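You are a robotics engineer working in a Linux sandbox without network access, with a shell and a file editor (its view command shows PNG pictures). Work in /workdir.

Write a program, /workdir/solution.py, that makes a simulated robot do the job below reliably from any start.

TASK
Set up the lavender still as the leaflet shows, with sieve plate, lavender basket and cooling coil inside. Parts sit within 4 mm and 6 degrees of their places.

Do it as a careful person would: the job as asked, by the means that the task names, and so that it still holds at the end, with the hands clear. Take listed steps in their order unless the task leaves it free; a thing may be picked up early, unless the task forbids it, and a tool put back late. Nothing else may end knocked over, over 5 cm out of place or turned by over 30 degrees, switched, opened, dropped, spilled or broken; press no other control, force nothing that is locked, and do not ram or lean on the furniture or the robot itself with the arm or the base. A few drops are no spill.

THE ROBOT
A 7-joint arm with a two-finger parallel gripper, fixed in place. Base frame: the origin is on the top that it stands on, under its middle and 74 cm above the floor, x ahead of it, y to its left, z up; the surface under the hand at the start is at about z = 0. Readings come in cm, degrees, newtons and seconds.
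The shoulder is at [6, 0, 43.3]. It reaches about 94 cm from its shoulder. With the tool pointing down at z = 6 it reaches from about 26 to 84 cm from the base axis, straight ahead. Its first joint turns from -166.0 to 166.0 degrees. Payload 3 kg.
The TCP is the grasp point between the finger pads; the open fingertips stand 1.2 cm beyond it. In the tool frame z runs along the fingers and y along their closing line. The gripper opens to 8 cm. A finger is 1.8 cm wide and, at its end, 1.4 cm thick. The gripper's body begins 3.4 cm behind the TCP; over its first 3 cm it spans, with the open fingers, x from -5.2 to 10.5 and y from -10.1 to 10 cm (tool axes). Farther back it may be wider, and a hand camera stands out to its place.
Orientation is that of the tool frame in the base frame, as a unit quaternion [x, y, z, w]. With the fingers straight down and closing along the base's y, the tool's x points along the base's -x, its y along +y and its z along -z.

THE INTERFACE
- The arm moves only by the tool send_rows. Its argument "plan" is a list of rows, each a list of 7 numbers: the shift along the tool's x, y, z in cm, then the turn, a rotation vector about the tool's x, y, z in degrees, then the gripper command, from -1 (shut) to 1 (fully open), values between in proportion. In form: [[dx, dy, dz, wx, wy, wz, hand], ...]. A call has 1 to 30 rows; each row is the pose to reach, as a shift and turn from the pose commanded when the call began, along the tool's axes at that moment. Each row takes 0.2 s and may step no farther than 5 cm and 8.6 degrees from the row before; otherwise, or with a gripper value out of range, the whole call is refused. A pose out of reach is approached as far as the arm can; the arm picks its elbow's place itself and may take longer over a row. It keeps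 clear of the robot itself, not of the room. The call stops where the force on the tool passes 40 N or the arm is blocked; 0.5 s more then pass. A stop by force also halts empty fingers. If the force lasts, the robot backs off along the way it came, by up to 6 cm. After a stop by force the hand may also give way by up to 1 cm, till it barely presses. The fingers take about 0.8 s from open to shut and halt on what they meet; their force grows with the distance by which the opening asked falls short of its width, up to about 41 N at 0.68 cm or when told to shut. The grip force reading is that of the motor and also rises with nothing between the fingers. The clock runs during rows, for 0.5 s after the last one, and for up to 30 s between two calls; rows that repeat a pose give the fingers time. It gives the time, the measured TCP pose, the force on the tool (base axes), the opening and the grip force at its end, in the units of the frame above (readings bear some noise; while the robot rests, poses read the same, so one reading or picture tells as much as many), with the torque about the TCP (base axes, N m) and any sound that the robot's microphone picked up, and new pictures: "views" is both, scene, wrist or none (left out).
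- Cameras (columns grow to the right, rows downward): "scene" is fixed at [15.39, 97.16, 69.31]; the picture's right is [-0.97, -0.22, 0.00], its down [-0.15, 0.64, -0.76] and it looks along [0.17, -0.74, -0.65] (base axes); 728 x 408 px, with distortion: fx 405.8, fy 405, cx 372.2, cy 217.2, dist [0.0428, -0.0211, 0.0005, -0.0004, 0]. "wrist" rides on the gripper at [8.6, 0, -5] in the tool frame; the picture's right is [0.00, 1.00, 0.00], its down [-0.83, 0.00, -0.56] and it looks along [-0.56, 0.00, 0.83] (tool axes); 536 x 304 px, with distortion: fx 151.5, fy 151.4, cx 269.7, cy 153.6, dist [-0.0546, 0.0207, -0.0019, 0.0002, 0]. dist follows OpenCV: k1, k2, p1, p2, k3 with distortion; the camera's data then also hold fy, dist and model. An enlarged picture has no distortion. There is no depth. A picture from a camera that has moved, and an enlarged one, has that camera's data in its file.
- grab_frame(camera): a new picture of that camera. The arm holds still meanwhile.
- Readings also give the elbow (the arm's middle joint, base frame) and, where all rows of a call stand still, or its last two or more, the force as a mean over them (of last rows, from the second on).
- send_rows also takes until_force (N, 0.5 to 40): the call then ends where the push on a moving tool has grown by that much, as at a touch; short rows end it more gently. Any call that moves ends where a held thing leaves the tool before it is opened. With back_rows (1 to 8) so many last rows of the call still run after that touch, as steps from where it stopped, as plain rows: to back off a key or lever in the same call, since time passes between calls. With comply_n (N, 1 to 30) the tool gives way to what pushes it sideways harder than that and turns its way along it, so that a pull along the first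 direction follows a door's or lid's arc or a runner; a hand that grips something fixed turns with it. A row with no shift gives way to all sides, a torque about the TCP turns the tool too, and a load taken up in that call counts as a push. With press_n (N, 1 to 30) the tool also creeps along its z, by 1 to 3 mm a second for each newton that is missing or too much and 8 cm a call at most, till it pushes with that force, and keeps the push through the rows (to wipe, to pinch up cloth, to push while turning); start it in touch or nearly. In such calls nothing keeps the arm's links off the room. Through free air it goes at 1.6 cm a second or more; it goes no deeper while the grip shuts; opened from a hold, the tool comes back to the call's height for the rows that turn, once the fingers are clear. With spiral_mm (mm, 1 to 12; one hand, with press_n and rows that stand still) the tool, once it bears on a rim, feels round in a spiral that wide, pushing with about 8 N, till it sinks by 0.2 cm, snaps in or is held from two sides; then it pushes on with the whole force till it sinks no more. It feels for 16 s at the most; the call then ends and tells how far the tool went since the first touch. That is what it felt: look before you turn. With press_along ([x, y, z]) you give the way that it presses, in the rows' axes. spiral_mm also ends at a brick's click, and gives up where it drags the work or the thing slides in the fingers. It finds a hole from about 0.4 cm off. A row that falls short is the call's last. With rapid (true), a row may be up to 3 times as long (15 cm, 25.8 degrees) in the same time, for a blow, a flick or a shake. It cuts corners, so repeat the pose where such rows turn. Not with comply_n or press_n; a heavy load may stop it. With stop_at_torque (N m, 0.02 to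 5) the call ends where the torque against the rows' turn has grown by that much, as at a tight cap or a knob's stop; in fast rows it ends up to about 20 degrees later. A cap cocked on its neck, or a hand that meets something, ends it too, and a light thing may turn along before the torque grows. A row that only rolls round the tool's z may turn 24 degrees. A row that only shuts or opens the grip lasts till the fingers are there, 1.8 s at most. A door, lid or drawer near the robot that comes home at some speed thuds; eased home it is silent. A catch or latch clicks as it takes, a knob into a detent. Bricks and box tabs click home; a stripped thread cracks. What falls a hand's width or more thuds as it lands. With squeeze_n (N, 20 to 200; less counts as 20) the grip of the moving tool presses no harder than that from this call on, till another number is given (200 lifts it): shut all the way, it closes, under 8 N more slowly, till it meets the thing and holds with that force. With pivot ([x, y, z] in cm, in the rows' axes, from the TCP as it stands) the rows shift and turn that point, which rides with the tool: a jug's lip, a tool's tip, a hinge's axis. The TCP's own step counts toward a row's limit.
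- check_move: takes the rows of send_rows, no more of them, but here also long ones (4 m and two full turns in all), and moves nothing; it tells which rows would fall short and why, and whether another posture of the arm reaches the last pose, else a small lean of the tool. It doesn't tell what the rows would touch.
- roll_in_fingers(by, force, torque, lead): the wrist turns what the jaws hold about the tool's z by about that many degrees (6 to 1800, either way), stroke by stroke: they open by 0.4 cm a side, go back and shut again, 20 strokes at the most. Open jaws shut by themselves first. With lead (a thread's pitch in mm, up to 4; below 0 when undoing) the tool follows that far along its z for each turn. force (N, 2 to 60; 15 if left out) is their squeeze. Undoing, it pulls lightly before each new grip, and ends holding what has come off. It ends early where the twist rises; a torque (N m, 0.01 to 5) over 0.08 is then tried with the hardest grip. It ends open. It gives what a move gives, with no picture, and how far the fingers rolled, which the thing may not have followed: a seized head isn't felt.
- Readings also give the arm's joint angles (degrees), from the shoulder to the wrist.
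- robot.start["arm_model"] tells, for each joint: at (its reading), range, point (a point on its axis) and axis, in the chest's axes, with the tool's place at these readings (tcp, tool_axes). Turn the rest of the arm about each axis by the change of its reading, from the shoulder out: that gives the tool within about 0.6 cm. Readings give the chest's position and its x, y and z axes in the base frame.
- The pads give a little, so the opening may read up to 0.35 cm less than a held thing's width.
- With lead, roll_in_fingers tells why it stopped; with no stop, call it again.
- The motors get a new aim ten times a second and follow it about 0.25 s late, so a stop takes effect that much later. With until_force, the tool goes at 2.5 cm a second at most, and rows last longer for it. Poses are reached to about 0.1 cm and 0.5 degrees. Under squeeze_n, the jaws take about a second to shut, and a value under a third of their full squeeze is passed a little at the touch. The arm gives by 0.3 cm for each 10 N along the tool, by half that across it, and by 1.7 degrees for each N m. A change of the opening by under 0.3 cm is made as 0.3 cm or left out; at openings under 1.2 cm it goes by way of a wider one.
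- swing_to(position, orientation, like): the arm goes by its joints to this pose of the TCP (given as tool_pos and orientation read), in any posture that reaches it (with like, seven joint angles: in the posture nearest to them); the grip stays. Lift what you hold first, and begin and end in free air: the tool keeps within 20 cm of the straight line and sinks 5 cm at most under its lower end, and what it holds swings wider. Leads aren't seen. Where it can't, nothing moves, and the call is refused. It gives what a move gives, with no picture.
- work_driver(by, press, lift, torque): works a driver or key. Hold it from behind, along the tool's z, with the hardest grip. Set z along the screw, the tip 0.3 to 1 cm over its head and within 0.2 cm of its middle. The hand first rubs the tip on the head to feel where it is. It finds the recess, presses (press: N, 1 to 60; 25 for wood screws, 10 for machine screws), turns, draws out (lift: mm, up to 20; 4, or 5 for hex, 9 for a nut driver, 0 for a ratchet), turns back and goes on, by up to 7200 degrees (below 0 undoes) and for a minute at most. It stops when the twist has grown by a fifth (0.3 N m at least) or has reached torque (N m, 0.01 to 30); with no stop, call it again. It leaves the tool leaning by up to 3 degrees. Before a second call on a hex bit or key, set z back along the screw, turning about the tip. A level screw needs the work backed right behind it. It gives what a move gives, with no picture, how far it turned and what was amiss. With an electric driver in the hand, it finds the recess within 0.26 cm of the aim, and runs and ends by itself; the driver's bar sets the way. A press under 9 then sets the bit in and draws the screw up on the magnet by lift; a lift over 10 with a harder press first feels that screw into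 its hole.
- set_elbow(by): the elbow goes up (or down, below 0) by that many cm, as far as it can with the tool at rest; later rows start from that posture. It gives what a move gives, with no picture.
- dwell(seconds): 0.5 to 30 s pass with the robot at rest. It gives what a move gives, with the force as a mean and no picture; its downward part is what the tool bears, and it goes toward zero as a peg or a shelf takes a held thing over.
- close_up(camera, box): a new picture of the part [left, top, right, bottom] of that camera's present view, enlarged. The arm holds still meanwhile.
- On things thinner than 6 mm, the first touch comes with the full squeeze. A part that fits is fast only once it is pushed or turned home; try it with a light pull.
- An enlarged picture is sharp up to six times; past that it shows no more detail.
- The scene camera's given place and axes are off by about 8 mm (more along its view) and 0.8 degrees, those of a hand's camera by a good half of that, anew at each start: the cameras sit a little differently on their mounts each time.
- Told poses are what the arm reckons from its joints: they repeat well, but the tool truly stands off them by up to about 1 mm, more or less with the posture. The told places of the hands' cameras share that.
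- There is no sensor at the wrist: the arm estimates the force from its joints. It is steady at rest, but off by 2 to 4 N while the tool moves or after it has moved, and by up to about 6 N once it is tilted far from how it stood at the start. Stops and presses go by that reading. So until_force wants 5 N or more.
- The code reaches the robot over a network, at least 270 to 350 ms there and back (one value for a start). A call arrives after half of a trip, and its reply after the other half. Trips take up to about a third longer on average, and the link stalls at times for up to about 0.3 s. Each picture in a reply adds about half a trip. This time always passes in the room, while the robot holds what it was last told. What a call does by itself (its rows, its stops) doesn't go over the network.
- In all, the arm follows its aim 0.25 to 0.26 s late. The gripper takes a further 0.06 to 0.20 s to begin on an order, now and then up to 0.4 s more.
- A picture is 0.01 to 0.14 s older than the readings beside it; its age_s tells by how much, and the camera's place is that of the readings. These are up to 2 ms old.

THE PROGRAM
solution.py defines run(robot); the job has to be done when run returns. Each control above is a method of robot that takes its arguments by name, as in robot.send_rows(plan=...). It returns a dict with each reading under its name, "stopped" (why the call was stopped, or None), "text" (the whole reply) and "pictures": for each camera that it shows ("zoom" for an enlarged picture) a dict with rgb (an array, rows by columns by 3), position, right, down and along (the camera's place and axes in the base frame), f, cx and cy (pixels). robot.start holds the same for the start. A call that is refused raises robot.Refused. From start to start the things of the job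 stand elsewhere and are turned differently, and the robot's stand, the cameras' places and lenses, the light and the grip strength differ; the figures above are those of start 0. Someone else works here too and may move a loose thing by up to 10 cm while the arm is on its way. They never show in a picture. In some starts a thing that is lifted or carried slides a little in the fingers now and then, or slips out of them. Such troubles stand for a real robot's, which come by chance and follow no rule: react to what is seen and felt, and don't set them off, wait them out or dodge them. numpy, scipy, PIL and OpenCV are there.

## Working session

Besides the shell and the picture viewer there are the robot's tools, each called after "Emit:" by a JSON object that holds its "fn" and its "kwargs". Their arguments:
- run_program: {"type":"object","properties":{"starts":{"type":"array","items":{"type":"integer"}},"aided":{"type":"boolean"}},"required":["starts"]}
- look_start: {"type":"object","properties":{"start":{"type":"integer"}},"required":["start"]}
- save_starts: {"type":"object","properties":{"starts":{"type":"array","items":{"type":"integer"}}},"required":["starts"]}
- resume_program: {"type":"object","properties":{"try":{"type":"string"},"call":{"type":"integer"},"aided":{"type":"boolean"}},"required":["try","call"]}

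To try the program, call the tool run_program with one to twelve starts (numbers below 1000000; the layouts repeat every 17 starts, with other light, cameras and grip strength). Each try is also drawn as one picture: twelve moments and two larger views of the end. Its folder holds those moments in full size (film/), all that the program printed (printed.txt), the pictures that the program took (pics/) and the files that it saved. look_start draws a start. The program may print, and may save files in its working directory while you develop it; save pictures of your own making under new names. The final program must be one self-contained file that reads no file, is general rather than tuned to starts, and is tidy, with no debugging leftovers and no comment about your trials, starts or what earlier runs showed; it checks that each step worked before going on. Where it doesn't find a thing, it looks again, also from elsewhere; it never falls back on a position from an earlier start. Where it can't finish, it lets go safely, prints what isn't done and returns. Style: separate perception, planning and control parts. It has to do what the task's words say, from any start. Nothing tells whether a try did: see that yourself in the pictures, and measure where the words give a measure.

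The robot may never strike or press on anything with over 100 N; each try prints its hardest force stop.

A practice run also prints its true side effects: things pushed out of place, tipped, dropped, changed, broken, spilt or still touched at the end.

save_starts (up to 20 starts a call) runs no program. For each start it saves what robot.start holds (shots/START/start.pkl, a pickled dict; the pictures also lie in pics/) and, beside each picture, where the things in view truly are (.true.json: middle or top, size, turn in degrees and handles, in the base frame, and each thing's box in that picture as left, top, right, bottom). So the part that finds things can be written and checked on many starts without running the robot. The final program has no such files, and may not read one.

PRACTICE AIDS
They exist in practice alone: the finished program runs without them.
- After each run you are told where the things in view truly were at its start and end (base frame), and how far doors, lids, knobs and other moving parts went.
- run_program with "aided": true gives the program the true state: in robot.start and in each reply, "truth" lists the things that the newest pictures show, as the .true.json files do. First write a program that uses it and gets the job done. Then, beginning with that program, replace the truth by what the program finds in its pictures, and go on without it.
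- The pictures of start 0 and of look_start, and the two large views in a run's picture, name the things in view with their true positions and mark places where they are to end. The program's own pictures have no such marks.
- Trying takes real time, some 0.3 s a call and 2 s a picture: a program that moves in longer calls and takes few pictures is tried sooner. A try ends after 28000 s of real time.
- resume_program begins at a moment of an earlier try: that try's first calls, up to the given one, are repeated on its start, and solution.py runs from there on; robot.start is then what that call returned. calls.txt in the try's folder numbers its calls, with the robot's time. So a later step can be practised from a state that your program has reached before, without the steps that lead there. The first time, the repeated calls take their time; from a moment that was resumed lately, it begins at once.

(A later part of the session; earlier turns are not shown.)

```bash
cd /workdir && sed -n 1,60p runs/034_start168/log.txt | cut -c1-220; cat runs/034_start168/calls.txt | sed -n 55,72p | cut -c1-250; cat dev/w.py
```

```text
  43  137s survey mount [-0.55 -0.26 -0.14] [-0.09  0.4   0.13] missing []
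  43  137s      stand [27.86 11.48  6.7 ] err[-0.04  0.08 -0.  ] tilt 0.0/0 yaw0.1
  43  137s      spirit burner [38.96 40.43  2.25] err[-0.04  0.03 -0.05] tilt 0.0/0
  43  137s      large ring [25.75 41.92  0.5 ] err[-1.05  0.62 -0.  ] tilt 0.0/0 yaw-0.2
  43  137s      boiler [50.51  7.67  3.9 ] err[ 0.01 -0.03 -0.  ] tilt 0.0/0
  43  137s      sieve plate [13.38 29.2   1.2 ] err[-0.02  0.    0.  ] tilt 0.0/0
  43  137s      short column [33.01 63.95  3.75] err[-0.19 -0.45 -0.05] tilt 0.0/0
  43  137s      lavender basket [41.05 49.96  3.55] err[-0.05 -0.04 -0.05] tilt 0.0/0
  43  137s      onion dome [15.52 56.46  3.5 ] err[ 0.02  0.06 -0.  ] tilt 0.0/0
  43  137s      blue flask [ 39.23 -38.18   2.6 ] err[0.03 0.02 0.  ] tilt 0.0/0
  43  137s      funnel [ 34.93 -21.93   2.4 ] err[-0.07  0.07  0.  ] tilt 0.0/0
  43  137s      small ring [ 22.23 -17.48   0.5 ] err[-1.17  0.42 -0.  ] tilt 0.0/0 yaw0.2
  43  137s      tall cooler [ 19.78 -29.13   5.  ] err[ 0.08  0.27 -0.  ] tilt 0.0/0
  43  137s      cooling coil [ 50.43 -19.52   2.18] err[-0.07  0.08 -0.12] tilt 86.6/86
  43  137s      swan neck [ 41.92 -21.98   5.65] err[-0.08  0.02 -0.05] tilt 0.0/0 yaw-0.2
  43  137s      thermometer [52.33 -4.72  1.4 ] err[-0.07  0.08 -0.  ] tilt 0.0/0 yaw1.0
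  43  137s      parts board [ 38.4  -21.96   2.9 ] err[-0.1   0.04  0.  ] tilt 0.0/0 yaw-0.1
  43  137s      leaflet [58.57 48.55 13.24] err[-2.03  0.05 -0.06] tilt 0.0/0 yaw-0.2
  43  137s      wall [70.86  8.93 34.9 ] -
  43  137s      oil phial [66.44  8.    4.  ] err[-0.06  0.   -0.  ] tilt 0.0/0
  43  137s      oil phial [67.38  2.59  4.  ] err[ 0.88 -5.41  0.  ] tilt 0.0/0
  43  137s      oil phial [64.41 -4.01  4.  ] err[ -2.09 -12.01  -0.  ] tilt 0.0/0
  43  137s      lavender plant [ 62.24 -46.01   5.15] err[ -1.46 -20.51 -10.75] tilt 0.0/0
  43  137s      lavender plant [ 63.37 -25.93   5.15] err[ -0.33  -0.43 -10.75] tilt 0.0/0
  43  137s ===== spirit burner
  43  139s  plan spirit burner c6.6(0.4 4.8) grasp [0.   0.   1.86] w 5.0 tilts 8 8 open 7.0 6.2 depth 0.0 0.7 2s
  47  144s     refit spirit burner s0.71 err[ 0.19 -0.02 -0.05] tilt 0.0/0
  50  148s     refit spirit burner s0.65 err[ 0.24  0.02 -0.05] tilt 0.0/0
  56  154s   held [29, 53, 51, 54] shift [-0.03 -0.01 -0.09] [ 0.  0. -0.] err[ 0.22 -0.06 -0.03] tilt 0.1/0 toseat [11.37 21.96  0.22] 0.1 w4.85 F [ 0.8  0.2 -2.4]
  56  154s  insert spirit burner c4.4 [27.85 18.48  2.2 ] tilt 8 [  46.   13.   -1.  163.   33.   11. -168.]
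  59  159s     support stand 52 err[ 0.08  0.12 -0.  ] tilt 0.0/0 yaw0.1
  59  159s   held [32, 49, 49, 50, 52] shift [ 0.    0.07 -0.06] [ 0.  0. -0.] err[ 0.1   0.08 -0.03] tilt 0.1/0 toseat [1.92 1.76 8.52] 0.1 w4.85 F [ 1.4  0.2 -3.6]
  65  168s     support stand 50 err[ 0.08  0.08 -0.  ] tilt 0.1/0 yaw0.1
  65  168s   held [43, 44, 45, 45, 50] shift [ 0.    0.07 -0.06] [ 0.  0. -0.] err[ 0.09  0.01 -0.01] tilt 0.2/0 toseat [-0.07  0.03  1.35] 0.2 w4.85 F [ 1.7  0.1 -1.2]
  66  171s   stop send_rows stopped in row 11: the force on the tool passed its limit at [2.0, -1.9, -3.0] [28.0, 18.35, 4.29]
  67  172s   held [34, 39, 40, 42] shift [-0.02  0.1  -0.1 ] [ 0.  0. -0.] err[0.2  0.05 0.07] tilt 0.2/2 toseat [ 0.04 -0.03  0.13] 0.2 w4.90 F [ 2.  -1.9 -3. ]
  71  178s   left stayed/came [53, 8] open 6.20
  72  178s   sits [8, 62, 61] err[ 0.18  0.03 -0.06] tilt 0.0/0 rel [ 0.01 -0.05  0.  ]
  72  178s ===== large ring
  72  181s  plan large ring c8.9(0.5 0.5) grasp [ 0.   -4.6   1.38] w 1.2000000000000002 tilts 0 0 open 3.2 2.4000000000000004 depth 0.0 1.4 2s
  75  185s   MOVED sieve plate from [13.38 29.2   1.2 ] to [13.59 29.43  1.2 ]
  76  185s     refit large ring s0.57 err[-0.81  0.68 -0.  ] tilt 0.0/0 yaw-0.5
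  79  189s     refit large ring s0.52 err[-0.84  0.73 -0.  ] tilt 0.0/0 yaw-0.7
  85  196s   held [27, 53, 54, 63, 63] shift [ 0.1  -0.06 -0.19] [0.2 0.3 1.5] err[ 0.29  0.03 -0.09] tilt 0.3/0 yaw0.0 toseat [-1.65 23.03 -5.68] 1.0 w1.27 F [ 1.5 -0.1 -4.6]
  85  196s  insert large ring c0.8 [27.97 18.48  7.99] tilt 0 [  62.   14.   -9.  163.   40.    4. -136.]
  88  204s     support stand 46 err[ 0.18  0.06 -0.  ] tilt 0.1/0 yaw0.2
  88  204s   held [25, 49, 49, 51, 49] shift [ 0.15  0.09 -0.18] [0.2 0.3 1.7] err[ 0.13  0.02 -0.08] tilt 0.5/0 yaw-0.2 toseat [0.09 0.15 3.82] 1.7 w1.27 F [ 0.7 -2.1 -2.7]
  92  210s     support stand 43 err[ 0.2   0.05 -0.  ] tilt 0.1/0 yaw0.3
  92  210s   held [48, 50, 46, 48, 48] shift [ 0.17  0.09 -0.18] [0.2 0.3 1.9] err[ 0.08  0.05 -0.08] tilt 0.1/0 yaw0.1 toseat [-0.04 -0.02  2.12] 0.2 w1.27 F [ 0.1 -0.5 -2.9]
  93  215s   stop send_rows stopped in row 17: touch;  [0.1, -1.4, -3.3] [30.31, 22.25, 9.47]
  94  217s   held [47, 47, 46, 46, 47] shift [ 0.16  0.09 -0.17] [0.2 0.3 1.8] err[ 0.09  0.04 -0.06] tilt 0.3/0 yaw0.1 toseat [-0.04 -0.04 -0.06] 0.3 w1.27 F [ 0.1 -1.4 -3.3]
  98  223s   left stayed/came [52, 5] open 2.40
  99  224s   sits [47, 48, 48] err[ 0.07  0.09 -0.01] tilt 0.0/0 yaw0.1 rel [-0.05  0.02  0.  ]
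  99  224s ===== boiler
  99  229s  plan boiler c2.0(0.7 0.5) grasp [0.   0.   7.29] w 5.8 tilts 22 22 open 7.8 7.0 depth 0.0 0.9 5s
 104  237s     refit boiler s0.57 err[ 0.07 -0.03 -0.  ] tilt 0.0/0
 107  240s     refit boiler s0.51 err[ 0.09 -0.07 -0.  ] tilt 0.0/0
 113  249s   held [38, 59, 58, 60] shift [ 0.01  0.08 -0.08] [-0.  0.  0.] err[ 0.04  0.01 -0.02] tilt 0.2/0 toseat [ 22.62 -10.77  -5.71] 0.2 w5.80 F [ 0.4  0.8 -3.5]
 113  249s  insert boiler c0.4 [27.91 18.47  8.09] tilt 22 [  32.   -1.    6.  162.   10.   40. -171.]
 117  257s     support large ring 44 err[ 0.06  0.08 -0.01] tilt 0.0/0 yaw0.6
55 113.1 s send_rows
56 113.4 s close_up
57 115.3 s swing_to
58 117.6 s swing_to
59 118.0 s close_up
60 119.3 s send_rows
61 119.7 s check_move
62 123.0 s send_rows
63 123.4 s check_move
64 125.0 s send_rows
65 125.4 s close_up
66 128.8 s send_rows
67 129.1 s close_up
68 130.8 s send_rows
69 133.1 s send_rows
70 133.5 s close_up
71 136.9 s send_rows
72 137.3 s close_up
# ---------------- development wrapper: logs only ----------------
import pickle, time, traceback, os
np.set_printoptions(precision=2,suppress=True,linewidth=200)
LOGF=open('log.txt','w'); VIEWS=[]; T0=time.time()
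def log(*a): print('%4d %4.0fs'%(PX.n,time.time()-T0),*a,file=LOGF,flush=True)
class Proxy:
    def __init__(s,r,start): s.r=r; s.start=start; s.Refused=r.Refused; s.n=0; s.truth={}; s.last=[]
    def __getattr__(s,name):
        f=getattr(s.r,name)
        def call(**k):
            s.n+=1
            try: rep=f(**k)
            except s.r.Refused as e: log('REFUSED',name,str(e)[:30],A.arm.joints.round(),np.round(k.get('like',0))); raise
            if rep.get('truth'):
                s.last=rep['truth']
                for t in rep['truth']: s.truth[t['name']]=t
            if rep.get('stopped'): log('  stop',name,str(rep['stopped']).replace('the force on the tool changed by as much as was asked','touch')[:60 if 'as was asked' not in str(rep['stopped']) else 26],rep.get('force'),rep.get('tool_pos'))
            for line in rep['text'].split('\n'):
                if line.startswith(('sound','heard')) : log('  ',line[:100])
            if name=='check_move' and 'every row' not in rep['text']: log('  check',rep['text'][:200])
            return rep
        return call
def err(t):
    c=[u for u in PX.last if u['name'].endswith(t.name)]
    if not c or t.pose is None: return '-'
    P=apply(t.pose,t.kind.body.corners); m=t.middle if abs(t.pose[2,2])<.99 or t.kind.period else (P.min(0)+P.max(0))/2
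    u=min(c,key=lambda u:np.linalg.norm(m-u['centre']))
    return 'err%s tilt %.1f/%s'%((m-u['centre']).round(2),angle_between(t.pose[:3,2],UP),u['tilt'])+(' yaw%.1f'%wrap(heading(t.pose[:3,0])-u['yaw'],t.kind.period) if t.kind.period else '')
def hook(cls,name,after=None,before=None):
    f=getattr(cls,name)
    def g(self,*a,**k):
        if before: before(self,*a,**k)
        t=time.time(); r=f(self,*a,**k)
        if after: after(self,r,time.time()-t,*a,**k)
        return r
    setattr(cls,name,g)
def snap(sc): return [(t.name,None if t.pose is None else t.pose.copy(),t.seated) for t in [sc.stand,*sc.parts,*sc.others]]
def on_tile(e,v,dt,*a,**k):
    if VIEWS: VIEWS[-1].setdefault('after',snap(A.scene))
    VIEWS.append(dict(n=PX.n,png=cv2.imencode('.png',v.rgb)[1],told=v.told,f=v.f,centre=v.centre,tool=v.tool,opening=e.arm.opening,mount=e.optics.mount,gain=e.optics.gain,before=snap(A.scene),truth=PX.last,joints=e.arm.joints))
hook(Eyes,'tile',on_tile)
FITS=[]
hook(Search,'fitted',lambda s,r,dt,*a,**k: FITS.append(int(100*r.score)))
def on_refit(sc,r,dt,views,t,*a):
    VIEWS[-1].setdefault('refit',[]).append((t.name,t.pose.copy(),r))
    if len(views)<4: log('    refit',t.name,'s%.2f'%r,err(t))
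hook(Scene,'refit',on_refit)
hook(Scene,'touch_up',lambda sc,r,dt,v,t: log('    support',t.name,FITS[-1],err(t)))
hook(Scene,'move',None,lambda sc,t,p: log('  MOVED',t.name,'from',t.middle,'to',apply(p,t.kind.body.middle)))
hook(Scene,'examine',lambda sc,r,dt,v,t: (VIEWS[-1].update(after=snap(sc)),log('  EXAMINE',t.name,r,len(v),'views best',max(FITS[-30:],default=0),t.middle,err(t),'%.0fs'%dt)),lambda *a: FITS.clear())
hook(Scene,'guesses',lambda sc,r,dt,v,t,c,rad: rad>10 and log('  GUESSES',t.name,rad,[('%.2f'%f.score,apply(f.pose,t.kind.body.middle).round().tolist()) for f in r[:3]],'%.0fs'%dt))
hook(Arm,'feel_in',lambda a,r,dt,f: log('  FEEL',a.tool[:3,3]),lambda a,f: log('  feel from',a.tool[:3,3]))
hook(Scene,'sits',lambda sc,r,dt,v,t: (VIEWS[-1].update(after=snap(sc)),log('  sits' if r else '  NOT SITS',FITS[-3:],err(t),'rel',t.pose[:3,3]-sc.seat_of(t)[:3,3])))
hook(Scene,'follow',lambda sc,r,dt,v,t,*a: log('  FOLLOW',t.name,r,t.middle,err(t),'%.0fs'%dt))
def on_obs(a,r,dt,part,sup=(),*x,**k):
    VIEWS[-1].update(after=snap(a.scene),held=part.name)
    d=inverse(a.intended.tool)@a.grasp.tool; e=''
    if sup or k:
        s=part.kind.spun(a.scene.seat_of(part),part.pose); e='toseat %s %.1f'%(part.pose[:3,3]-s[:3,3],gap(s,part.pose)[1])
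    log('  held',FITS[:5],'shift',d[:3,3],vector_of(d[:3,:3]).round(1),err(part),e,'w%.2f'%a.arm.opening,'F',a.arm.force)
hook(Assembler,'observe',on_obs,lambda *a,**k: FITS.clear())
def tilt_of(T): return angle_between(T[:3,2],-UP)
def on_plan(a,p,dt,part): log(' NOPLAN','%.0fs'%dt) if p is None else log(' plan',part.name,'c%.1f(%.1f %.1f)'%(p.cost,p.pick.cost,p.place.cost),'grasp',p.grasp.tool[:3,3],'w',p.grasp.width,'tilts %.0f %.0f'%(tilt_of(p.pick.pose@p.grasp.tool),tilt_of(p.place.pose@p.grasp.tool)),'open',p.pick.opening,p.place.opening,'depth',p.pick.depth,p.place.depth,'%.0fs'%dt)
hook(Assembler,'plan',on_plan)
hook(Planner,'nudge',lambda p,r,dt,*a: log(' NUDGE',r and (r.tool[:3,3],r.way,tilt_of(r.tool)),'%.0fs'%dt))
hook(Assembler,'insert',None,lambda a,part,v,s: log(' insert' if s else ' PARK',part.name,'c%.1f'%v.cost,v.pose[:3,3],'tilt %.0f'%tilt_of(v.pose@a.grasp.tool),v.joints.round()))
hook(Scout,'travel',lambda s,r,dt,j,*a: np.abs(s.arm.joints-j).max()>6 and log('  posture off',s.arm.joints-j))
hook(Arm,'fingers',lambda a,r,dt,o,**k: not k and abs(a.opening-o)>0.1 and log('  OPENING asked %.2f got %.2f'%(o,a.opening)))
hook(Assembler,'leave',lambda a,r,dt,p,v: log('  left stayed/came',FITS[:2],'open %.2f'%v.opening),lambda *a: FITS.clear())
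hook(Scout,'find',None,lambda s,p: log(' FIND',p.name))
def on_survey(s,r,dt):
    sc=s.scene; m=sc.optics.mount; PX.last=list(PX.truth.values())
    log('survey mount',m[:3,3],vector_of(m[:3,:3]),'missing',[t.name for t in sc.missing()])
    for t in sc.things(): log('    ',t.name,t.middle,err(t))
hook(Scout,'survey',on_survey)
def before_install(a,part):
    pickle.dump(dict(start=PX.start,table=a.scene.table,things=snap(a.scene),gain=a.scene.optics.gain,mount=a.scene.optics.mount,asked=a.arm.asked),open('state_%s.pkl'%part.name.replace(' ','_'),'wb'))
    log('=====',part.name)
hook(Assembler,'install',None,before_install)
_print=print
def print(*a,**k):
    _print(*a,**k)
    if 'file' not in k: log('!!',*a)
KINDS={k.name:k for k in (PARTS_BOARD,LEAFLET,PLANT,PHIAL,WALL)}
RESUME=None; UNTIL=None
try: exec(open('/workdir/dev/cfg.py').read())
except OSError: pass
_run=run; _init=Assembler.__init__
def init(self,robot):
    global A
    A=self; _init(self,robot)
    if RESUME:
        sc=self.scene; sc.optics.gain,sc.optics.mount=S['gain'],S['mount']
        for n,p,seated in S['things']:
            if n in sc.named: sc.named[n].pose,sc.named[n].seated=p,seated
            else: sc.others.append(Thing(KINDS[n],p))
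        sc.table=S['table']
        self.arm.read(robot.dwell(seconds=0.5)); self.arm.asked=S['asked']; self.scout.survey=lambda: None
    f=self.install
    def inst(part):
        if part.name==UNTIL: raise KeyboardInterrupt
        if not part.seated: f(part)
    self.install=inst
Assembler.__init__=init
def run(robot):
    global PX,S
    if RESUME: S=pickle.load(open(RESUME,'rb'))
    PX=Proxy(robot,S['start'] if RESUME else {k:v for k,v in robot.start.items()})
    try: _run(PX)
    except KeyboardInterrupt: pass
    except Exception: print(traceback.format_exc()[-900:])
    finally:
        if VIEWS: VIEWS[-1].setdefault('after',snap(A.scene))
        pickle.dump(VIEWS,open('views.pkl','wb'))
# practice only: let parts topple, to exercise the recovery
TOPPLE=globals().get('TOPPLE',{}); _place=Assembler.place; _done=set()
def place(self,part):
    import zlib
    rng=np.random.default_rng(zlib.crc32((os.path.basename(os.getcwd())+part.name).encode()))
    if part.name not in _done and rng.uniform()<next((p for n,p in TOPPLE.items() if n in part.name),0):
        _done.add(part.name); P=self.scout.planner(part); k=part.kind; part.pose=self.arm.tool@inverse(self.grasp.tool)
        spots=[apply(g.pose,k.body.middle)*(1,1,0) for g in P.parking(k,[],part.pose,0)][::6][:2]
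        for tilt in (rng.choice([60,80,100]),60,40,20):
            goals=[Goal(moved(p,s+UP*h),0.0) for h in (1,4,8) for s in spots for p in rng.permutation(k.attitudes(tilt*rng.choice([-1,1]),60))]
            v=P.placing(k,goals,self.grasp,12)
            if v:
                self.scout.travel(v.joints,part,load_of(k,self.grasp)); self.arm.slide(v.pose@self.grasp.tool,5,10.0)
                log('!! TOPPLE',part.name,tilt,v.pose[:3,3]); self.arm.open(min(self.grasp.width+3,8)); self.way_out=[moved(self.arm.tool,v.route.empty)]
                raise Slipped('toppled')
    return _place(self,part)
Assembler.place=place
```

```bash
cd /workdir && for f in runs/0{2[2-9],3*}_*/log.txt; do awk -v f=$f '/=====/{p=$4" "$5} /passed its limit/{print f, p, $0}' $f; done | cut -c1-200; ls runs/034_start168; cat runs/034_start168/printed.txt | head -20
```

```text
runs/023_start6/log.txt blue flask  459  666s   stop send_rows stopped in row 1: the force on the tool passed its limit at  [1.3, 0.7, 1.0] [8.53, -49.44, 4.63]
runs/024_start11/log.txt spirit burner   69  126s   stop send_rows stopped in row 8: the force on the tool passed its limit at  [-0.8, -0.2, -0.6] [28.49, 15.2, 4.25]
runs/024_start12/log.txt blue flask  264  339s   stop send_rows stopped in row 1: the force on the tool passed its limit at  [0.1, -1.2, 4.3] [24.34, -23.38, 4.72]
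runs/024_start2/log.txt blue flask  253  377s   stop send_rows stopped in row 1: the force on the tool passed its limit at  [0.0, 4.5, -1.7] [14.29, -14.71, 4.81]
runs/025_start11/log.txt spirit burner   69  138s   stop send_rows stopped in row 7: the force on the tool passed its limit at  [-0.8, -1.4, 0.1] [28.39, 15.29, 4.27]
runs/025_start11/log.txt boiler   126  209s   stop send_rows stopped in row 9: the force on the tool passed its limit at  [-1.1, 0.0, -3.5] [28.66, 15.14, 15.42]
runs/026_start24/log.txt blue flask  264  483s   stop send_rows stopped in row 1: the force on the tool passed its limit at  [0.4, -1.3, -0.8] [3.37, -17.3, 4.85]
runs/027_start27/log.txt blue flask  280  471s   stop send_rows stopped in row 1: the force on the tool passed its limit at  [-0.4, 0.6, -1.4] [20.05, -12.35, 4.88]
runs/031_start121/log.txt spirit burner   67  204s   stop send_rows stopped in row 10: the force on the tool passed its limit at [-0.5, -0.4, 0.0] [26.6, 30.64, 4.12]
runs/032_start136/log.txt spirit burner  174  450s   stop send_rows stopped in row 10: the force on the tool passed its limit at [1.3, 1.4, 0.2] [27.88, 15.02, 4.27]
runs/032_start143/log.txt blue flask  308  779s   stop send_rows stopped in row 12: the force on the tool passed its limit at [1.3, -1.2, -0.9] [22.79, -21.27, 6.95]
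runs/032_start150/log.txt short column  293  609s   stop send_rows stopped in row 3: the force on the tool passed its limit at  [1.6, -2.3, -2.2] [27.46, 26.48, 23.39]
runs/032_start150/log.txt short column  334  659s   stop send_rows stopped in row 3: the force on the tool passed its limit at  [-0.9, -1.7, -2.1] [27.17, 26.34, 23.39]
runs/032_start150/log.txt short column  342  671s   stop send_rows stopped in row 3: the force on the tool passed its limit at  [0.3, -3.9, -4.0] [27.8, 25.95, 23.36]
runs/034_start164/log.txt blue flask  306  612s   stop send_rows stopped in row 1: the force on the tool passed its limit at  [0.2, 0.0, 0.8] [22.66, -31.17, 4.63]
runs/034_start168/log.txt spirit burner   66  171s   stop send_rows stopped in row 11: the force on the tool passed its limit at [2.0, -1.9, -3.0] [28.0, 18.35, 4.29]
runs/034_start173/log.txt spirit burner   70  184s   stop send_rows stopped in row 11: the force on the tool passed its limit at [0.6, -2.0, -2.1] [26.15, 22.38, 4.15]
calls.txt
film
film.png
log.txt
pics
printed.txt
solution.py
state_blue_flask.pkl
state_boiler.pkl
state_cooling_coil.pkl
state_funnel.pkl
state_large_ring.pkl
state_lavender_basket.pkl
state_onion_dome.pkl
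state_short_column.pkl
state_sieve_plate.pkl
state_small_ring.pkl
state_spirit_burner.pkl
state_swan_neck.pkl
state_tall_cooler.pkl
state_thermometer.pkl
views.pkl
cooling coil: it is not clearly seen in its seat
The still is set up.
```

```bash
cd /workdir && cat src/d_things.py
```

```text
# ======================================================================
# What is known beforehand: the robot's own shape and the shapes of the things
# ======================================================================

FINGERTIP, FULL_OPENING = 1.2, 8.0
PAD_AHEAD, PAD_BEHIND, PAD_ASIDE = 1.1, 0.6, 0.85  # how far a pad reaches from the TCP
LENS = np.array([8.6, 0.0, -5.0])
CLEAR_SIGHT = unit([-0.4, 0.0, 0.92])  # a line of sight from the lens that passes well clear of the fingers

PALM = Body(
    Box(HAND, (-1.85, 1.85), (-10.2, 10.2), (-3.4, -5.0)),
    Box(HAND, (-2.25, 2.25), (-10.4, 10.4), (-5.0, -7.0)),
    Box(HAND, (-2.8, 2.8), (-10.4, 10.4), (-7.0, -10.0)),
    Box(HAND, (-3.5, 3.5), (-10.0, 10.0), (-10.0, -15.0)),
    Box(HAND, (-5.3, -2.0), (-2.1, 2.1), (-4.3, -8.5)),
    Box(HAND, (-1.4, 1.4), (-1.4, 1.4), (-1.4, 1.4), at=shift(9.0, 0, -6.6) @ turn(y=-34)),
    Box(HAND, (0, 6.5), (-0.7, 0.7), (-0.7, 0.7), at=shift(2.5, 0, -9.6) @ turn(y=-23)),
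    tube(HAND, 4.8, (0, 0, -10.5), (0, 0, -18)),
)


@functools.lru_cache(maxsize=None)
def fingers_at(opening):
    """The fingers in the tool's frame when they are this far apart."""
    boxes = []
    for side in (0, 180):
        at = turn(z=side) @ shift(y=opening / 2)
        boxes += [Box(HAND, (-0.9, 0.9), (0, 1.45), (-0.7, FINGERTIP), at=at),
                  Box(HAND, (-1.0, 1.0), (-0.55, 0), (-2.2, 0), at=at @ shift(0, 1.45, -0.6) @ turn(x=33)),
                  Box(HAND, (-1.05, 1.05), (1.1, 2.65), (-3.4, -2.2), at=at)]
    return Body(*boxes)


def pad_faces(opening, beyond=0.0, count=13):
    """Points in the tool's frame on the faces of the two pads, which are taken to reach so far `beyond` their edges."""
    x, z = np.linspace(-0.9 - beyond, 0.9 + beyond, count), np.linspace(-0.7 - beyond, FINGERTIP + beyond, count)
    return np.stack(np.meshgrid(x, [-opening / 2, opening / 2], z), axis=-1).reshape(-1, 3)


PLINTH = Body(Box(IRON, (-20, 15), (-12.8, 22), (7, 10)), tube(IRON, 12.0, (0, 0, 0), (0, 0, 7)),
              tube(IRON, 3.5, (-16, 17.5, 10), (-16, 17.5, 100)), tube(HAND, 8.0, (5, 0, 10), (5, 0, 46)))


class Hold:
    """A stretch of a part, from `low` to `high` along the z of `at`, that the pads can squeeze along its y.

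    Between the two `blind` tilts of the hand, the camera would see too little of the part."""

    def __init__(self, width, low, high, at=None, cost=0.0, blind=(0, 0)):
        self.width, self.low, self.high, self.cost, self.blind = width, low, high, cost, blind
        self.at = np.eye(4) if at is None else at


class Kind:
    """A kind of thing. `period` is the turn after which it looks the same (0: round); `bulk` is the room it takes.

    A part goes `depth` deep into its `seat`, a pose in the frame of the thing that it stands `on`.
    `weight` is its centre of mass, `rests` are the tilts in which it can lie on the table, `downs` those in which it
    may be let go there, the most upright first, and `stowed` is its pose on the parts board, if that has a hole for it.
    A part with a `dial` is round but for the needle on its top, which has this heading."""

    def __init__(self, name, body, period=0, bulk=None, on=None, seat=None, depth=0.0, holds=(), weight=0.0, rests=(),
                 downs=(0,), stowed=None, dial=None):
        self.name, self.body, self.bulk, self.downs, self.dial = name, body, bulk or body, downs, dial
        self.round, self.period = not period, period if dial is None else 360
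        self.on, self.seat, self.depth, self.holds, self.rests, self.stowed = on, seat, depth, holds, rests, stowed
        self.weight = np.array([0.0, 0.0, weight]) if np.isscalar(weight) else np.array(weight, float)

    def points(self):
        return self.bulk.surface(0.6 if self.on else 0.9 if self.bulk.reach < 25 else 2.5)

    def colours(self):
        """The materials by which it stands out from the table."""
        shapes = self.body.shapes if self.on else self.body.shapes[:1]
        materials = {material for shape in shapes for material in shape.materials}
        return list(materials - {STEEL, WHITE, IRON} or materials)

    @property
    def pale(self):
        return set(self.colours) <= {STEEL, WHITE}

    def spins(self, pose):
        """All the poses in which it looks as it does in this one."""
        return [pose @ turn(z=a) for a in range(0, 360, self.period or 10)]

    def spun(self, pose, near):
        """Of all the poses in which it looks as it does in `pose`, the one most like `near`."""
        relative = pose[:3, :3].T @ near[:3, :3]
        angle = math.degrees(math.atan2(relative[1, 0] - relative[0, 1], relative[0, 0] + relative[1, 1]))
        return pose @ turn(z=round(angle / self.period) * self.period if self.period else angle)

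    def alike(self, first, second, distance, angle):
        """Whether it looks the same in two poses, to within this distance of its middle and this angle."""
        centred = [pose @ frame(self.body.middle) for pose in (self.spun(first, second), second)]
        return close(*centred, distance, angle)

    def attitudes(self, tilt, step):
        """Its poses on the table at this tilt and at headings `step` apart, with its middle over the origin."""
        pose = turn(x=tilt)
        middle = apply(pose, self.body.middle)
        pose = moved(pose, [-middle[0], -middle[1], -apply(pose, self.body.corners)[:, 2].min()])
        span = 360 if tilt % 180 else 1 if self.round else self.period
        return [turn(z=yaw) @ pose for yaw in np.arange(0, span, step)]


BOILER_X, COOLER_X, BOARD_TOP, POST_ANGLES = -7.0, 9.0, 2.2, (90, 210, 330)
NECK_SPAN = COOLER_X - BOILER_X
SOCKETS = (0, 0, 7.0), (0, 0, 14.0)  # the mouths for the swan neck, on the dome and on the coil


def station(x, spread, shoulder, bore):
    """Three posts with pins round a brass ring."""
    z = BOARD_TOP
    posts = [Lathe(IRON, (0, z), (0.45, z), (0.45, shoulder), (0.22, shoulder), (0.22, shoulder + 1.17),
                   (0.13, shoulder + 1.4), (0, shoulder + 1.4), at=frame(level(a) * spread + [x, 0, 0]))
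             for a in POST_ANGLES]
    return [Lathe(BRASS, (bore, z), (bore + 0.28, z), (bore + 0.28, z + 0.6), (bore, z + 0.6), at=shift(x)), *posts]


def ring_kind(name, inner, outer, spread, seat):
    lugs = [Lathe(IRON, (0.4, 0), (0.74, 0), (0.74, 1), (0.27, 1), (0.27, 0.2), at=frame(level(a) * spread))
            for a in POST_ANGLES]
    body = Body(Lathe(IRON, (inner, 0), (outer, 0), (outer, 1), (inner + 0.12, 1), (inner, 0.88)), *lugs)
    holds = [Hold(outer - inner, 0, 1, turn(z=aside) @ shift(y=-(inner + outer) / 2) @ turn(z=flip), abs(aside) / 100)
             for aside in (0, -14, 14, -28, 28) for flip in (0, 180)]
    return Kind(name, body, 120, on="stand", seat=seat, depth=1.4, holds=holds, weight=0.5)


def swan_neck_body():
    bends = [(0, 0, 7.4), (5.05, 0, 7.85), (11.05, 0, 7.05), (15.5, 0, 5.6), (NECK_SPAN, 0, 3.8), (NECK_SPAN, 0, 1.8)]
    return Body(
        Lathe(BRASS, (0, 3.8), (0.42, 3.8), (0.55, 3.95), (0.55, 5.2), (1, 5.2), (1, 5.55), COPPER, (0.9, 5.55),
              BRASS, (0.9, 8.5), (0.9, 10.1), (0.54, 10.1), (0.34, 9.9), (0.34, 8), (0, 8)),
        Lathe(BRASS, (0, 0), (0.42, 0), (0.55, 0.15), (0.55, 1.4), (1, 1.4), (1, 1.8), (0, 1.8), at=shift(NECK_SPAN)),
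        *[tube(COPPER, 0.64, a, b) for a, b in zip(bends, bends[1:])])


def swan_neck_holds():
    """On the sloping tube, from above or from either side, and on the thermometer's socket."""
    rolls, slope = (0, -15, 15, -30, 30, -60, 60, -90, 90), 7.6
    return ([Hold(1.28, -0.3, 0.3, shift(7.0, 0, 7.6) @ turn(x=roll) @ turn(z=flip - slope * level(roll)[1]), abs(roll) / 25)
             for flip in (0, 180) for roll in rolls] + [Hold(1.8, 8.5, 10.1, turn(z=side), 3) for side in (-90, 90)])


STAND = Kind("stand", Body(Box(WOOD, (-16.94, 16.94), (-8.46, 8.46), (0, BOARD_TOP - 0.18)),
                           *station(BOILER_X, 5.8, 8.0, 2.72), *station(COOLER_X, 4.6, 12.0, 2.42)), 360)

# The parts, in the order of the leaflet.
PARTS = (
    Kind("spirit burner",
         Body(Lathe(BRASS, (0, 0), (2.3, 0), (2.5, 0.2), (2.5, 2.2), STEEL, (0.6, 3), (0.6, 3.8), WHITE, (0.3, 3.8),
                    (0.3, 4.4), (0.2, 4.5), (0, 4.5))),
         on="stand", seat=shift(BOILER_X, 0, BOARD_TOP), depth=0.7, weight=1.4, rests=(90, 130), downs=(0, 25, 90),
         holds=[Hold(5.0, 0.4, 2.2), Hold(1.2, 3.0, 3.8)]),
    ring_kind("large ring", 4.0, 5.2, 5.8, shift(BOILER_X, 0, 8.0)),
    Kind("boiler",
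         Body(Lathe(COPPER, (0, 0), (3.55, 0), (3.9, 0.45), (3.9, 0.9), (4.7, 0.9), (4.7, 1.2), (5, 2.15), (5, 3.4),
                    (4.3, 4.8), (2.9, 5.8), BRASS, (2.9, 6.2), (2.9, 7.8), (2.68, 7.8), COPPER, (2.6, 7.68), (2.6, 6.2),
                    (2, 6.2), (2, 5.8), (3, 4), (3, 0.5), (0, 0.5))),
         on="large ring", seat=shift(z=0.1), depth=0.9, weight=3.3, rests=(90, 115, 180), downs=(0, 15, 90),
         holds=[Hold(5.8, 5.8, 7.8)]),
    Kind("sieve plate",
         Body(Lathe(STEEL, (0, 0), (2.35, 0), (2.5, 0.15), (2.5, 0.3), (0.59, 0.3), (0.59, 2.28), (0.5, 2.4), (0, 2.4))),
         on="boiler", seat=shift(z=6.2), depth=1.6, weight=0.5, rests=(132,), downs=(0, 30, 55, 132),
         holds=[Hold(1.2, 0.3, 2.4), Hold(5.0, 0.0, 0.3, cost=3)]),
    Kind("short column",
         Body(Lathe(BRASS, (2.2, 0), (2.4, 0), (2.52, 0.15), (2.52, 1.1), (2.88, 1.1), COPPER, (2.85, 1.9), (2.85, 7.5),
                    (2.65, 7.5), (2.55, 7.38), (2.55, 2.25), (1.93, 2.25), BRASS, (1.93, 2.1), (2.2, 1.9))),
         on="boiler", seat=shift(z=6.72), depth=1.1, weight=3.5, rests=(90, 180), downs=(0, 90),
         holds=[Hold(5.7, 2.0, 7.5)]),
    Kind("lavender basket",
         Body(Lathe(PURPLE, (0, 0), (2.37, 0), STEEL, (2.37, 3.87), (2.37, 4), PURPLE, (2.21, 4), STEEL, (0.59, 4),
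                    (0.59, 6.97), (0.5, 7.1), (0, 7.1))),
         on="short column", seat=shift(z=2.28), depth=5.2, weight=2.4, rests=(90,), downs=(0, 90),
         holds=[Hold(1.2, 4.0, 7.1), Hold(4.7, 0.2, 4.0, cost=3)]),
    Kind("onion dome",
         Body(Lathe(BRASS, (2.25, 0), (2.36, 0), (2.48, 0.15), (2.48, 1), (2.85, 1), COPPER, (2.85, 1.3), (3.4, 1.9),
                    (3.57, 2.65), (3.4, 3.5), (2.72, 4.3), BRASS, (1.09, 5.2), (1.09, 7), (0.82, 7), COPPER,
                    (0.63, 6.78), (0.63, 4.5), (2.25, 3))),
         on="short column", seat=shift(z=6.5), depth=1.0, weight=2.9, rests=(65, 123), downs=(0, 65),
         holds=[Hold(2.15, 5.2, 7.0), Hold(7.1, 1.9, 3.5, cost=4)]),
    Kind("blue flask",
         Body(Lathe(BLUE, (0, 0), (1.95, 0), (2.2, 0.3), (2.2, 2), (1.15, 3.42), (1.15, 5.2), (0.89, 5.2),
                    (0.78, 5.07), (0.78, 3.4), (0, 3.4))),
         on="stand", seat=shift(COOLER_X, 0, BOARD_TOP), depth=0.7, weight=1.9, rests=(90, 109, 180),
         downs=(0, 15, 90), holds=[Hold(2.3, 3.45, 5.2), Hold(4.4, 0.3, 2.0, cost=3)]),
    Kind("funnel",
         Body(Lathe(WHITE, (0.32, 0), (0.62, 0), (0.75, 0.12), (0.75, 1.4), (1.2, 1.4), (2, 2.6), (2, 3.6), (1.68, 3.6),
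                    (1.68, 2.6), (0.32, 1.55))),
         on="blue flask", seat=shift(z=3.8), depth=1.4, weight=2.2, rests=(62, 90, 180), downs=(0, 62, 85, 105),
         stowed=shift(8, -7, 0.6), holds=[Hold(4.0, 2.6, 3.6), Hold(1.5, 0.1, 1.4, cost=3)]),
    ring_kind("small ring", 2.67, 4.0, 4.6, shift(COOLER_X, 0, 12.0)),
    Kind("tall cooler",
         Body(Lathe(COPPER, (0.42, 0), (2.25, 0), (2.58, 0.33), (2.58, 0.9), (2.9, 0.9), BRASS, (2.9, 2.95),
                    COPPER, (2.9, 3.05), BRASS, (2.9, 7.95), COPPER, (2.9, 8.05), (2.9, 10), (2.73, 10), (2.6, 9.76),
                    (2.6, 1.2), (1.38, 1.2), (0.42, 0.6))),
         on="small ring", seat=shift(z=0.1), depth=0.9, weight=4.3, rests=(90, 180), downs=(0, 90),
         holds=[Hold(5.8, 1.0, 10.0)]),
    Kind("cooling coil",
         Body(Lathe(COPPER, (0, 0), (0.25, 0), (0.35, 0.1), BRASS, (0.35, 2), (1.17, 2.55), (1.17, 2.9), (0, 2.9)),
              tube(COPPER, 1.9, (0, 0, 3.6), (0, 0, 9.7)),
              Lathe(BRASS, (0, 11), (2.5, 11), (2.5, 11.3), (1.09, 11.3), (1.09, 14), (0.82, 14), (0.63, 13.78),
                    (0.63, 12), (0, 12))),
         on="tall cooler", seat=shift(z=-1.6), depth=11.6, weight=8.0, rests=(86,), downs=(86,), stowed=shift(1, -7),
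         holds=[Hold(2.15, 11.4, 14.0, blind=(-100, -35)), Hold(3.9, 5.0, 9.7, cost=3)]),
    Kind("swan neck", swan_neck_body(), 360, on="onion dome", seat=shift(z=1.8), depth=1.4, weight=(6.9, 0, 6.2),
         rests=(90, -90), downs=(90, -90), stowed=shift(z=0.6),
         holds=swan_neck_holds()),
    Kind("thermometer",
         Body(Lathe(STEEL, (0, 0), (0.18, 0), (0.3, 0.1), (0.3, 1.5), (1.67, 1.5), (1.67, 2.7), WHITE, (1.62, 2.8),
                    (0, 2.8))),
         on="swan neck", seat=shift(z=8.6), depth=1.5, weight=2.1, rests=(45, 90, 180), downs=(0, 45, 70, 100),
         stowed=shift(15, -7, 0.5), dial=200.0,
         holds=[Hold(3.33, 1.5, 2.8, turn(z=a)) for a in range(0, 360, 20)]
         + [Hold(0.6, 0.1, 1.5, turn(z=a), 3) for a in range(0, 360, 45)]),
)

# What else stands on the table. The wall is behind the leaflet.
PARTS_BOARD = Kind("parts board", Body(Box(WOOD, (-2.5, 18.5), (-9.5, 2.5), (0, 2)),
                                       Box(WOOD, (-2, 2), (-2, 2), (2, 5.8))), 360)
HOLE_DEPTH = 2.0
SHEET = Box(PRINT, (-21.1, 21.1), (0, 0.2), (0, 30.3), at=shift(0, -9.6, 0.2) @ turn(x=-29.5))
LEAFLET = Kind("leaflet", Body(SHEET), 360, bulk=Body(SHEET, Box(WHITE, (-21.1, 21.1), (-5, 9.7), (0, 8))))
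WALL = Kind("wall", Body(Box(TABLE, (-30, 110), (9.5, 9.6), (0, 70))), 360)
PLANT = Kind("lavender plant",
             Body(Lathe(CLAY, (0, 0), (4, 0), (5.3, 8), (5.45, 10.3), (4.9, 10.3), IRON, (4.3, 8.2), (0, 8.2))),
             bulk=Body(Lathe(CLAY, (0, 0), (4, 0), (5.6, 10), (9.3, 14), (9.3, 23), (7.5, 27), (7, 32.5), (0, 32.5))))
PHIAL = Kind("oil phial", Body(Lathe(GLASS, (0, 0), (1.7, 0), WHITE, (1.7, 1.3), GLASS, (1.7, 4.3), (1.7, 4.8),
                                     (0.9, 6.3), IRON, (0.9, 6.55), (0.9, 8), (0, 8))))


class Thing:
    """A thing of some kind; its pose is None while it is unknown."""

    def __init__(self, kind, pose=None):
        self.kind, self.name, self.pose, self.seated = kind, kind.name, pose, False

    @property
    def middle(self):
        return apply(self.pose, self.kind.body.middle)
```

```bash
cd /workdir && grep -h -A1 -B1 "stop send_rows" runs/03[2-4]_*/log.txt | grep -B1 -A1 "stop" | awk '/stop/ && $NF+0<4.6 && $NF+0>3.5 {print prev; print $0; getline; print $0; print ""} {prev=$0}' | cut -c1-200 | head -90; head -c 600 runs/034_start168/calls.txt
```

```text
 173  448s   held [43, 48, 50, 50, 49] shift [-0.09  0.09  0.01] [ 0.  0. -0.] err[ 0.11  0.12 -0.03] tilt 0.2/0 toseat [0.03 0.03 1.41] 0.1 w4.90 F [0.6 0.6 1. ]
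 174  450s   stop send_rows stopped in row 10: the force on the tool passed its limit at [1.3, 1.4, 0.2] [27.88, 15.02, 4.27]
 175  451s   held [43, 45, 44, 45] shift [-0.09  0.09  0.01] [ 0.  0. -0.] err[0.07 0.11 0.02] tilt 0.2/0 toseat [-0.01  0.02  0.16] 0.1 w4.90 F [1.3 1.4 0.2]

 469  992s   held [56, 66, 66, 66] shift [-0.07  0.06 -0.27] [-0. -0. -0.] err[0.12 0.09 0.03] tilt 0.4/1  w3.84 F [2.1 0.9 1.1]
 470 1000s   stop send_rows stopped in row 20: touch;  [1.7, 0.0, 1.8] [34.78, -22.02, 3.98]
 471 1001s   held [53, 66, 68, 68] shift [-0.15  0.05 -0.27] [-0. -0. -0.] err[0.21 0.07 0.05] tilt 0.1/0 toseat [  7.03 -21.04  -5.33] 0.1 w3.84 F [1.7 0.  1.8]

 517 1095s     refit small ring s0.61 err[-0.06  0.11 -0.  ] tilt 0.0/0 yaw0.2
 522 1099s   stop send_rows stopped in row 6: the held thing left the tool; the commande [1.4, 1.3, 0.7] [22.71, -16.09, 3.8]
 523 1100s !! small ring: it has left the fingers

  70  296s   held [49, 51, 50, 53, 44] shift [-0.14  0.1   0.08] [ 0.  0. -0.] err[0.19 0.12 0.11] tilt 0.3/0 toseat [ 0.03 -0.02  1.45] 0.2 w4.94 F [ 1.8  0.7 -1.4]
  71  299s   stop send_rows stopped in row 10: touch;  [2.2, 1.6, 0.6] [26.46, 30.68, 4.12]
  72  301s   held [44, 45, 44, 47] shift [-0.14  0.1   0.08] [ 0.  0. -0.] err[0.11 0.07 0.07] tilt 0.2/0 toseat [-0.05  0.03  0.11] 0.1 w4.94 F [2.2 1.6 0.6]

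  67  238s   held [49, 56, 55, 53, 50] shift [-0.06 -0.06  0.01] [ 0.  0. -0.] err[ 0.03 -0.05  0.07] tilt 0.3/0 toseat [0.01 0.08 1.41] 0.3 w4.90 F [ 1.8 -0.6  0.8]
  68  242s   stop send_rows stopped in row 11: touch;  [1.2, -0.5, 1.1] [26.28, 22.35, 4.15]
  69  243s   held [47, 47, 49, 50] shift [-0.06 -0.06  0.01] [ 0.  0. -0.] err[-0.05 -0.09  0.04] tilt 0.3/0 toseat [0.03 0.03 0.08] 0.2 w4.90 F [ 1.2 -0.5  1.1]

  66  234s   held [39, 53, 52, 53, 50] shift [0.01 0.03 0.08] [ 0. -0. -0.] err[ 0.18 -0.06 -0.04] tilt 0.2/0 toseat [ 0.02 -0.    1.4 ] 0.2 w4.95 F [-1.2  0.   1.3]
  67  238s   stop send_rows stopped in row 11: touch;  [-1.0, -1.4, 3.8] [33.86, -9.69, 4.17]
  68  239s   held [45, 47, 47, 46] shift [0.01 0.03 0.08] [ 0. -0. -0.] err[ 0.08 -0.07  0.03] tilt 0.2/0 toseat [ 0.02 -0.01  0.17] 0.2 w4.95 F [-1.  -1.4  3.8]

  69  245s   held [53, 56, 56, 58, 28] shift [-0.18 -0.02  0.32] [-0.  0.  0.] err[ 0.2  -0.14  0.23] tilt 0.4/1 toseat [-0.04  0.02  1.38] 0.4 w4.90 F [0.5 0.6 0.3]
  70  249s   stop send_rows stopped in row 10: touch;  [2.2, 0.3, 2.3] [27.84, -3.24, 4.36]
  71  250s   held [55, 53, 53, 54] shift [-0.18 -0.02  0.32] [-0.  0.  0.] err[ 0.15 -0.13  0.15] tilt 0.1/0 toseat [0.01 0.03 0.2 ] 0.1 w4.90 F [2.2 0.3 2.3]

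  88  285s   held [56, 57, 57, 57, 38] shift [-0.02 -0.09 -0.42] [ 0.  0. -0.] err[ 0.05 -0.12 -0.03] tilt 0.2/0 toseat [ 0.01 -0.    1.42] 0.2 w4.86 F [ 1.3 -1.5 -1.3]
  89  290s   stop send_rows stopped in row 13: touch;  [-0.6, -1.9, 0.6] [27.64, 26.23, 4.42]
  90  291s   held [47, 49, 49, 48] shift [-0.02 -0.09 -0.42] [ 0.  0. -0.] err[ 0.06 -0.06 -0.11] tilt 0.1/0 toseat [ 0.02  0.06 -0.06] 0.1 w4.86 F [-0.6 -1.9  0.6]

  64  194s   held [45, 49, 49, 50, 33] shift [-0.07  0.09  0.15] [-0. -0.  0.] err[-0.19  0.08  0.07] tilt 0.1/0 toseat [-0.01  0.04  1.42] 0.1 w4.94 F [-2.1  1.5  3.7]
  65  196s   stop send_rows stopped in row 12: touch;  [-0.4, 0.0, 1.9] [25.52, -24.02, 4.34]
  66  197s   held [28, 38, 38, 39] shift [-0.16  0.05  0.22] [-0. -0.  0.] err[-0.14  0.12  0.04] tilt 0.1/0 toseat [ 0.14 -0.02  0.09] 0.1 w4.94 F [-0.4  0.   1.9]

  98  180s   held [53, 58, 57, 57, 37] shift [ 0.08  0.06 -0.03] [-0.  0.  0.] err[-0.09  0.01 -0.06] tilt 0.6/1 toseat [-0.01 -0.    1.39] 0.5 w4.94 F [ 1.  -0.8  0. ]
  99  182s   stop send_rows stopped in row 11: touch;  [1.4, -0.2, 1.0] [47.73, -6.9, 4.15]
 100  183s   held [43, 46, 46, 47] shift [ 0.08  0.06 -0.03] [-0.  0.  0.] err[-0.07 -0.1   0.01] tilt 0.3/1 toseat [-0.   -0.    0.06] 0.3 w4.94 F [ 1.4 -0.2  1. ]

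  63  137s   held [34, 57, 57, 57, 49] shift [-0.04  0.05  0.07] [0. 0. 0.] err[ 0.15 -0.07 -0.02] tilt 0.2/0 toseat [-0.01  0.05  1.43] 0.2 w4.92 F [-1.8  0.6 -1.6]
  64  140s   stop send_rows stopped in row 12: touch;  [-1.3, 0.4, 2.3] [38.32, -3.45, 4.03]
  65  140s   held [46, 45, 45, 44] shift [-0.04  0.05  0.07] [0. 0. 0.] err[ 0.18 -0.04  0.  ] tilt 0.1/0 toseat [ 0.02 -0.02  0.05] 0.1 w4.92 F [-1.3  0.4  2.3]

  69  153s   held [59, 59, 58, 58, 47] shift [-0.01  0.02  0.06] [ 0.  0. -0.] err[0.11 0.03 0.02] tilt 0.0/0 toseat [ 0.07 -0.03  1.36] 0.1 w4.91 F [-1.4  0.9  1.2]
  70  155s   stop send_rows stopped in row 12: touch;  [-1.3, -0.3, 0.4] [26.16, 14.72, 4.03]
  71  156s   held [45, 48, 49, 49] shift [-0.01  0.02  0.06] [ 0.  0. -0.] err[ 0.07  0.04 -0.02] tilt 0.3/0 toseat [ 0.02 -0.02  0.03] 0.2 w4.91 F [-1.3 -0.3  0.4]

  70  144s   held [49, 50, 50, 50, 47] shift [-0.08  0.09  0.09] [0. 0. 0.] err[0.1  0.22 0.06] tilt 0.2/0 toseat [-0.03  0.07  1.41] 0.3 w4.94 F [ 0.7  0.8 -0.2]
  71  147s   stop send_rows stopped in row 12: touch;  [0.6, -1.5, -0.3] [42.03, 8.6, 4.03]
  72  148s   held [44, 44, 46, 46] shift [-0.08  0.09  0.09] [0. 0. 0.] err[0.05 0.12 0.01] tilt 0.1/0 toseat [ 0.02 -0.04  0.06] 0.1 w4.94 F [ 0.6 -1.5 -0.3]

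  67  173s   held [47, 48, 49, 49, 46] shift [-0.05  0.08  0.08] [ 0. -0. -0.] err[0.02 0.06 0.  ] tilt 0.2/0 toseat [-0.01 -0.06  1.45] 0.3 w4.92 F [ 0.   1.6 -1.1]
  68  176s   stop send_rows stopped in row 11: touch;  [0.7, 1.3, 0.2] [28.67, 15.07, 4.2]
  69  177s   held [42, 41, 43, 44] shift [-0.05  0.08  0.08] [ 0. -0. -0.] err[0.04 0.05 0.03] tilt 0.1/0 toseat [ 0.01 -0.07  0.17] 0.1 w4.92 F [0.7 1.3 0.2]

  64  165s   held [55, 55, 54, 55, 47] shift [ 0.13  0.04 -0.  ] [0. 0. 0.] err[-0.12  0.01 -0.07] tilt 0.0/0 toseat [-0.03  0.02  1.37] 0.0 w4.90 F [ 1.  -0.3  0.1]
  65  168s   stop send_rows stopped in row 11: touch;  [-0.1, -0.7, 0.0] [27.73, 32.34, 4.02]
  66  169s   held [40, 47, 46, 46] shift [-0.01  0.06  0.09] [ 0.  0. -0.] err[-0.06  0.1   0.01] tilt 0.0/0 toseat [0.13 0.   0.06] 0.0 w4.90 F [-0.1 -0.7  0. ]

  66  182s   held [45, 54, 52, 52, 42] shift [-0.    0.05 -0.08] [-0.  0.  0.] err[ 0.1   0.04 -0.02] tilt 0.4/0 toseat [-0.01  0.01  1.43] 0.4 w4.90 F [ 0.1  1.4 -1.2]
  67  185s   stop send_rows stopped in row 11: touch;  [1.1, -1.2, 1.5] [31.61, -7.68, 4.23]
  68  186s   held [44, 43, 45, 47] shift [-0.    0.05 -0.08] [-0.  0.  0.] err[ 0.03  0.07 -0.08] tilt 0.1/0 toseat [-0.07  0.05  0.06] 0.1 w4.90 F [ 1.1 -1.2  1.5]

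  65  168s   held [43, 44, 45, 45, 50] shift [ 0.    0.07 -0.06] [ 0.  0. -0.] err[ 0.09  0.01 -0.01] tilt 0.2/0 toseat [-0.07  0.03  1.35] 0.2 w4.85 F [ 1.7  0.1 -1.2]
  66  171s   stop send_rows stopped in row 11: the force on the tool passed its limit at [2.0, -1.9, -3.0] [28.0, 18.35, 4.29]
  67  172s   held [34, 39, 40, 42] shift [-0.02  0.1  -0.1 ] [ 0.  0. -0.] err[0.2  0.05 0.07] tilt 0.2/2 toseat [ 0.04 -0.03  0.13] 0.2 w4.90 F [ 2.  -1.9 -3. ]

  68  198s   held [48, 55, 55, 55, 43] shift [ 0.   -0.04  0.06] [-0.  0.  0.] err[0.02 0.1  0.01] tilt 0.1/0 toseat [0.01 0.   1.36] 0.0 w4.86 F [-0.4  1.2 -0.7]
  69  201s   stop send_rows stopped in row 11: touch;  [0.5, 1.1, -1.3] [24.12, -20.49, 4.35]
  70  202s   held [41, 51, 51, 51] shift [-0.02 -0.09  0.09] [ 0.  0. -0.] err[-0.07  0.06 -0.01] tilt 0.0/0 toseat [-0.08 -0.04  0.04] 0.0 w4.86 F [ 0.5  1.1 -1.3]

  69  181s   held [56, 55, 54, 54, 52] shift [-0.16 -0.14  0.01] [ 0.  0. -0.] err[ 0.1  -0.11 -0.03] tilt 0.0/0 toseat [0.01 0.03 1.41] 0.1 w4.92 F [ 0.3  0.1 -1.4]
  70  184s   stop send_rows stopped in row 11: the force on the tool passed its limit at [0.6, -2.0, -2.1] [26.15, 22.38, 4.15]
  71  185s   held [41, 47, 49, 48] shift [-0.13 -0.11  0.04] [ 0.  0. -0.] err[ 0.11 -0.09  0.06] tilt 0.2/0 toseat [-0.08  0.04  0.11] 0.2 w4.92 F [ 0.6 -2.  -2.1]

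1 1.5 s send_rows
2 3.7 s swing_to
3 5.5 s swing_to
4 7.5 s swing_to
5 7.8 s close_up
6 8.3 s close_up
7 10.6 s swing_to
8 10.9 s close_up
9 13.2 s swing_to
10 13.5 s close_up
11 14.0 s close_up
12 16.3 s swing_to
13 16.6 s close_up
14 18.8 s swing_to
15 19.2 s close_up
16 19.7 s close_up
17 21.9 s swing_to
18 22.3 s close_up
19 24.6 s swing_to
20 24.9 s close_up
21 25.4 s close_up
22 27.7 s swing_to
23 28.0 s close_up
24 30.3 s swing_to
25 30.6 s close_up
26 31.1 s close_up
27 33.4 s swing_to
28 33.7 s close_up
29 35.9 s swing_to
30 36.2 s close_up
31 36.8 s close_up
32 69.6 s swing_to
33 72.
```

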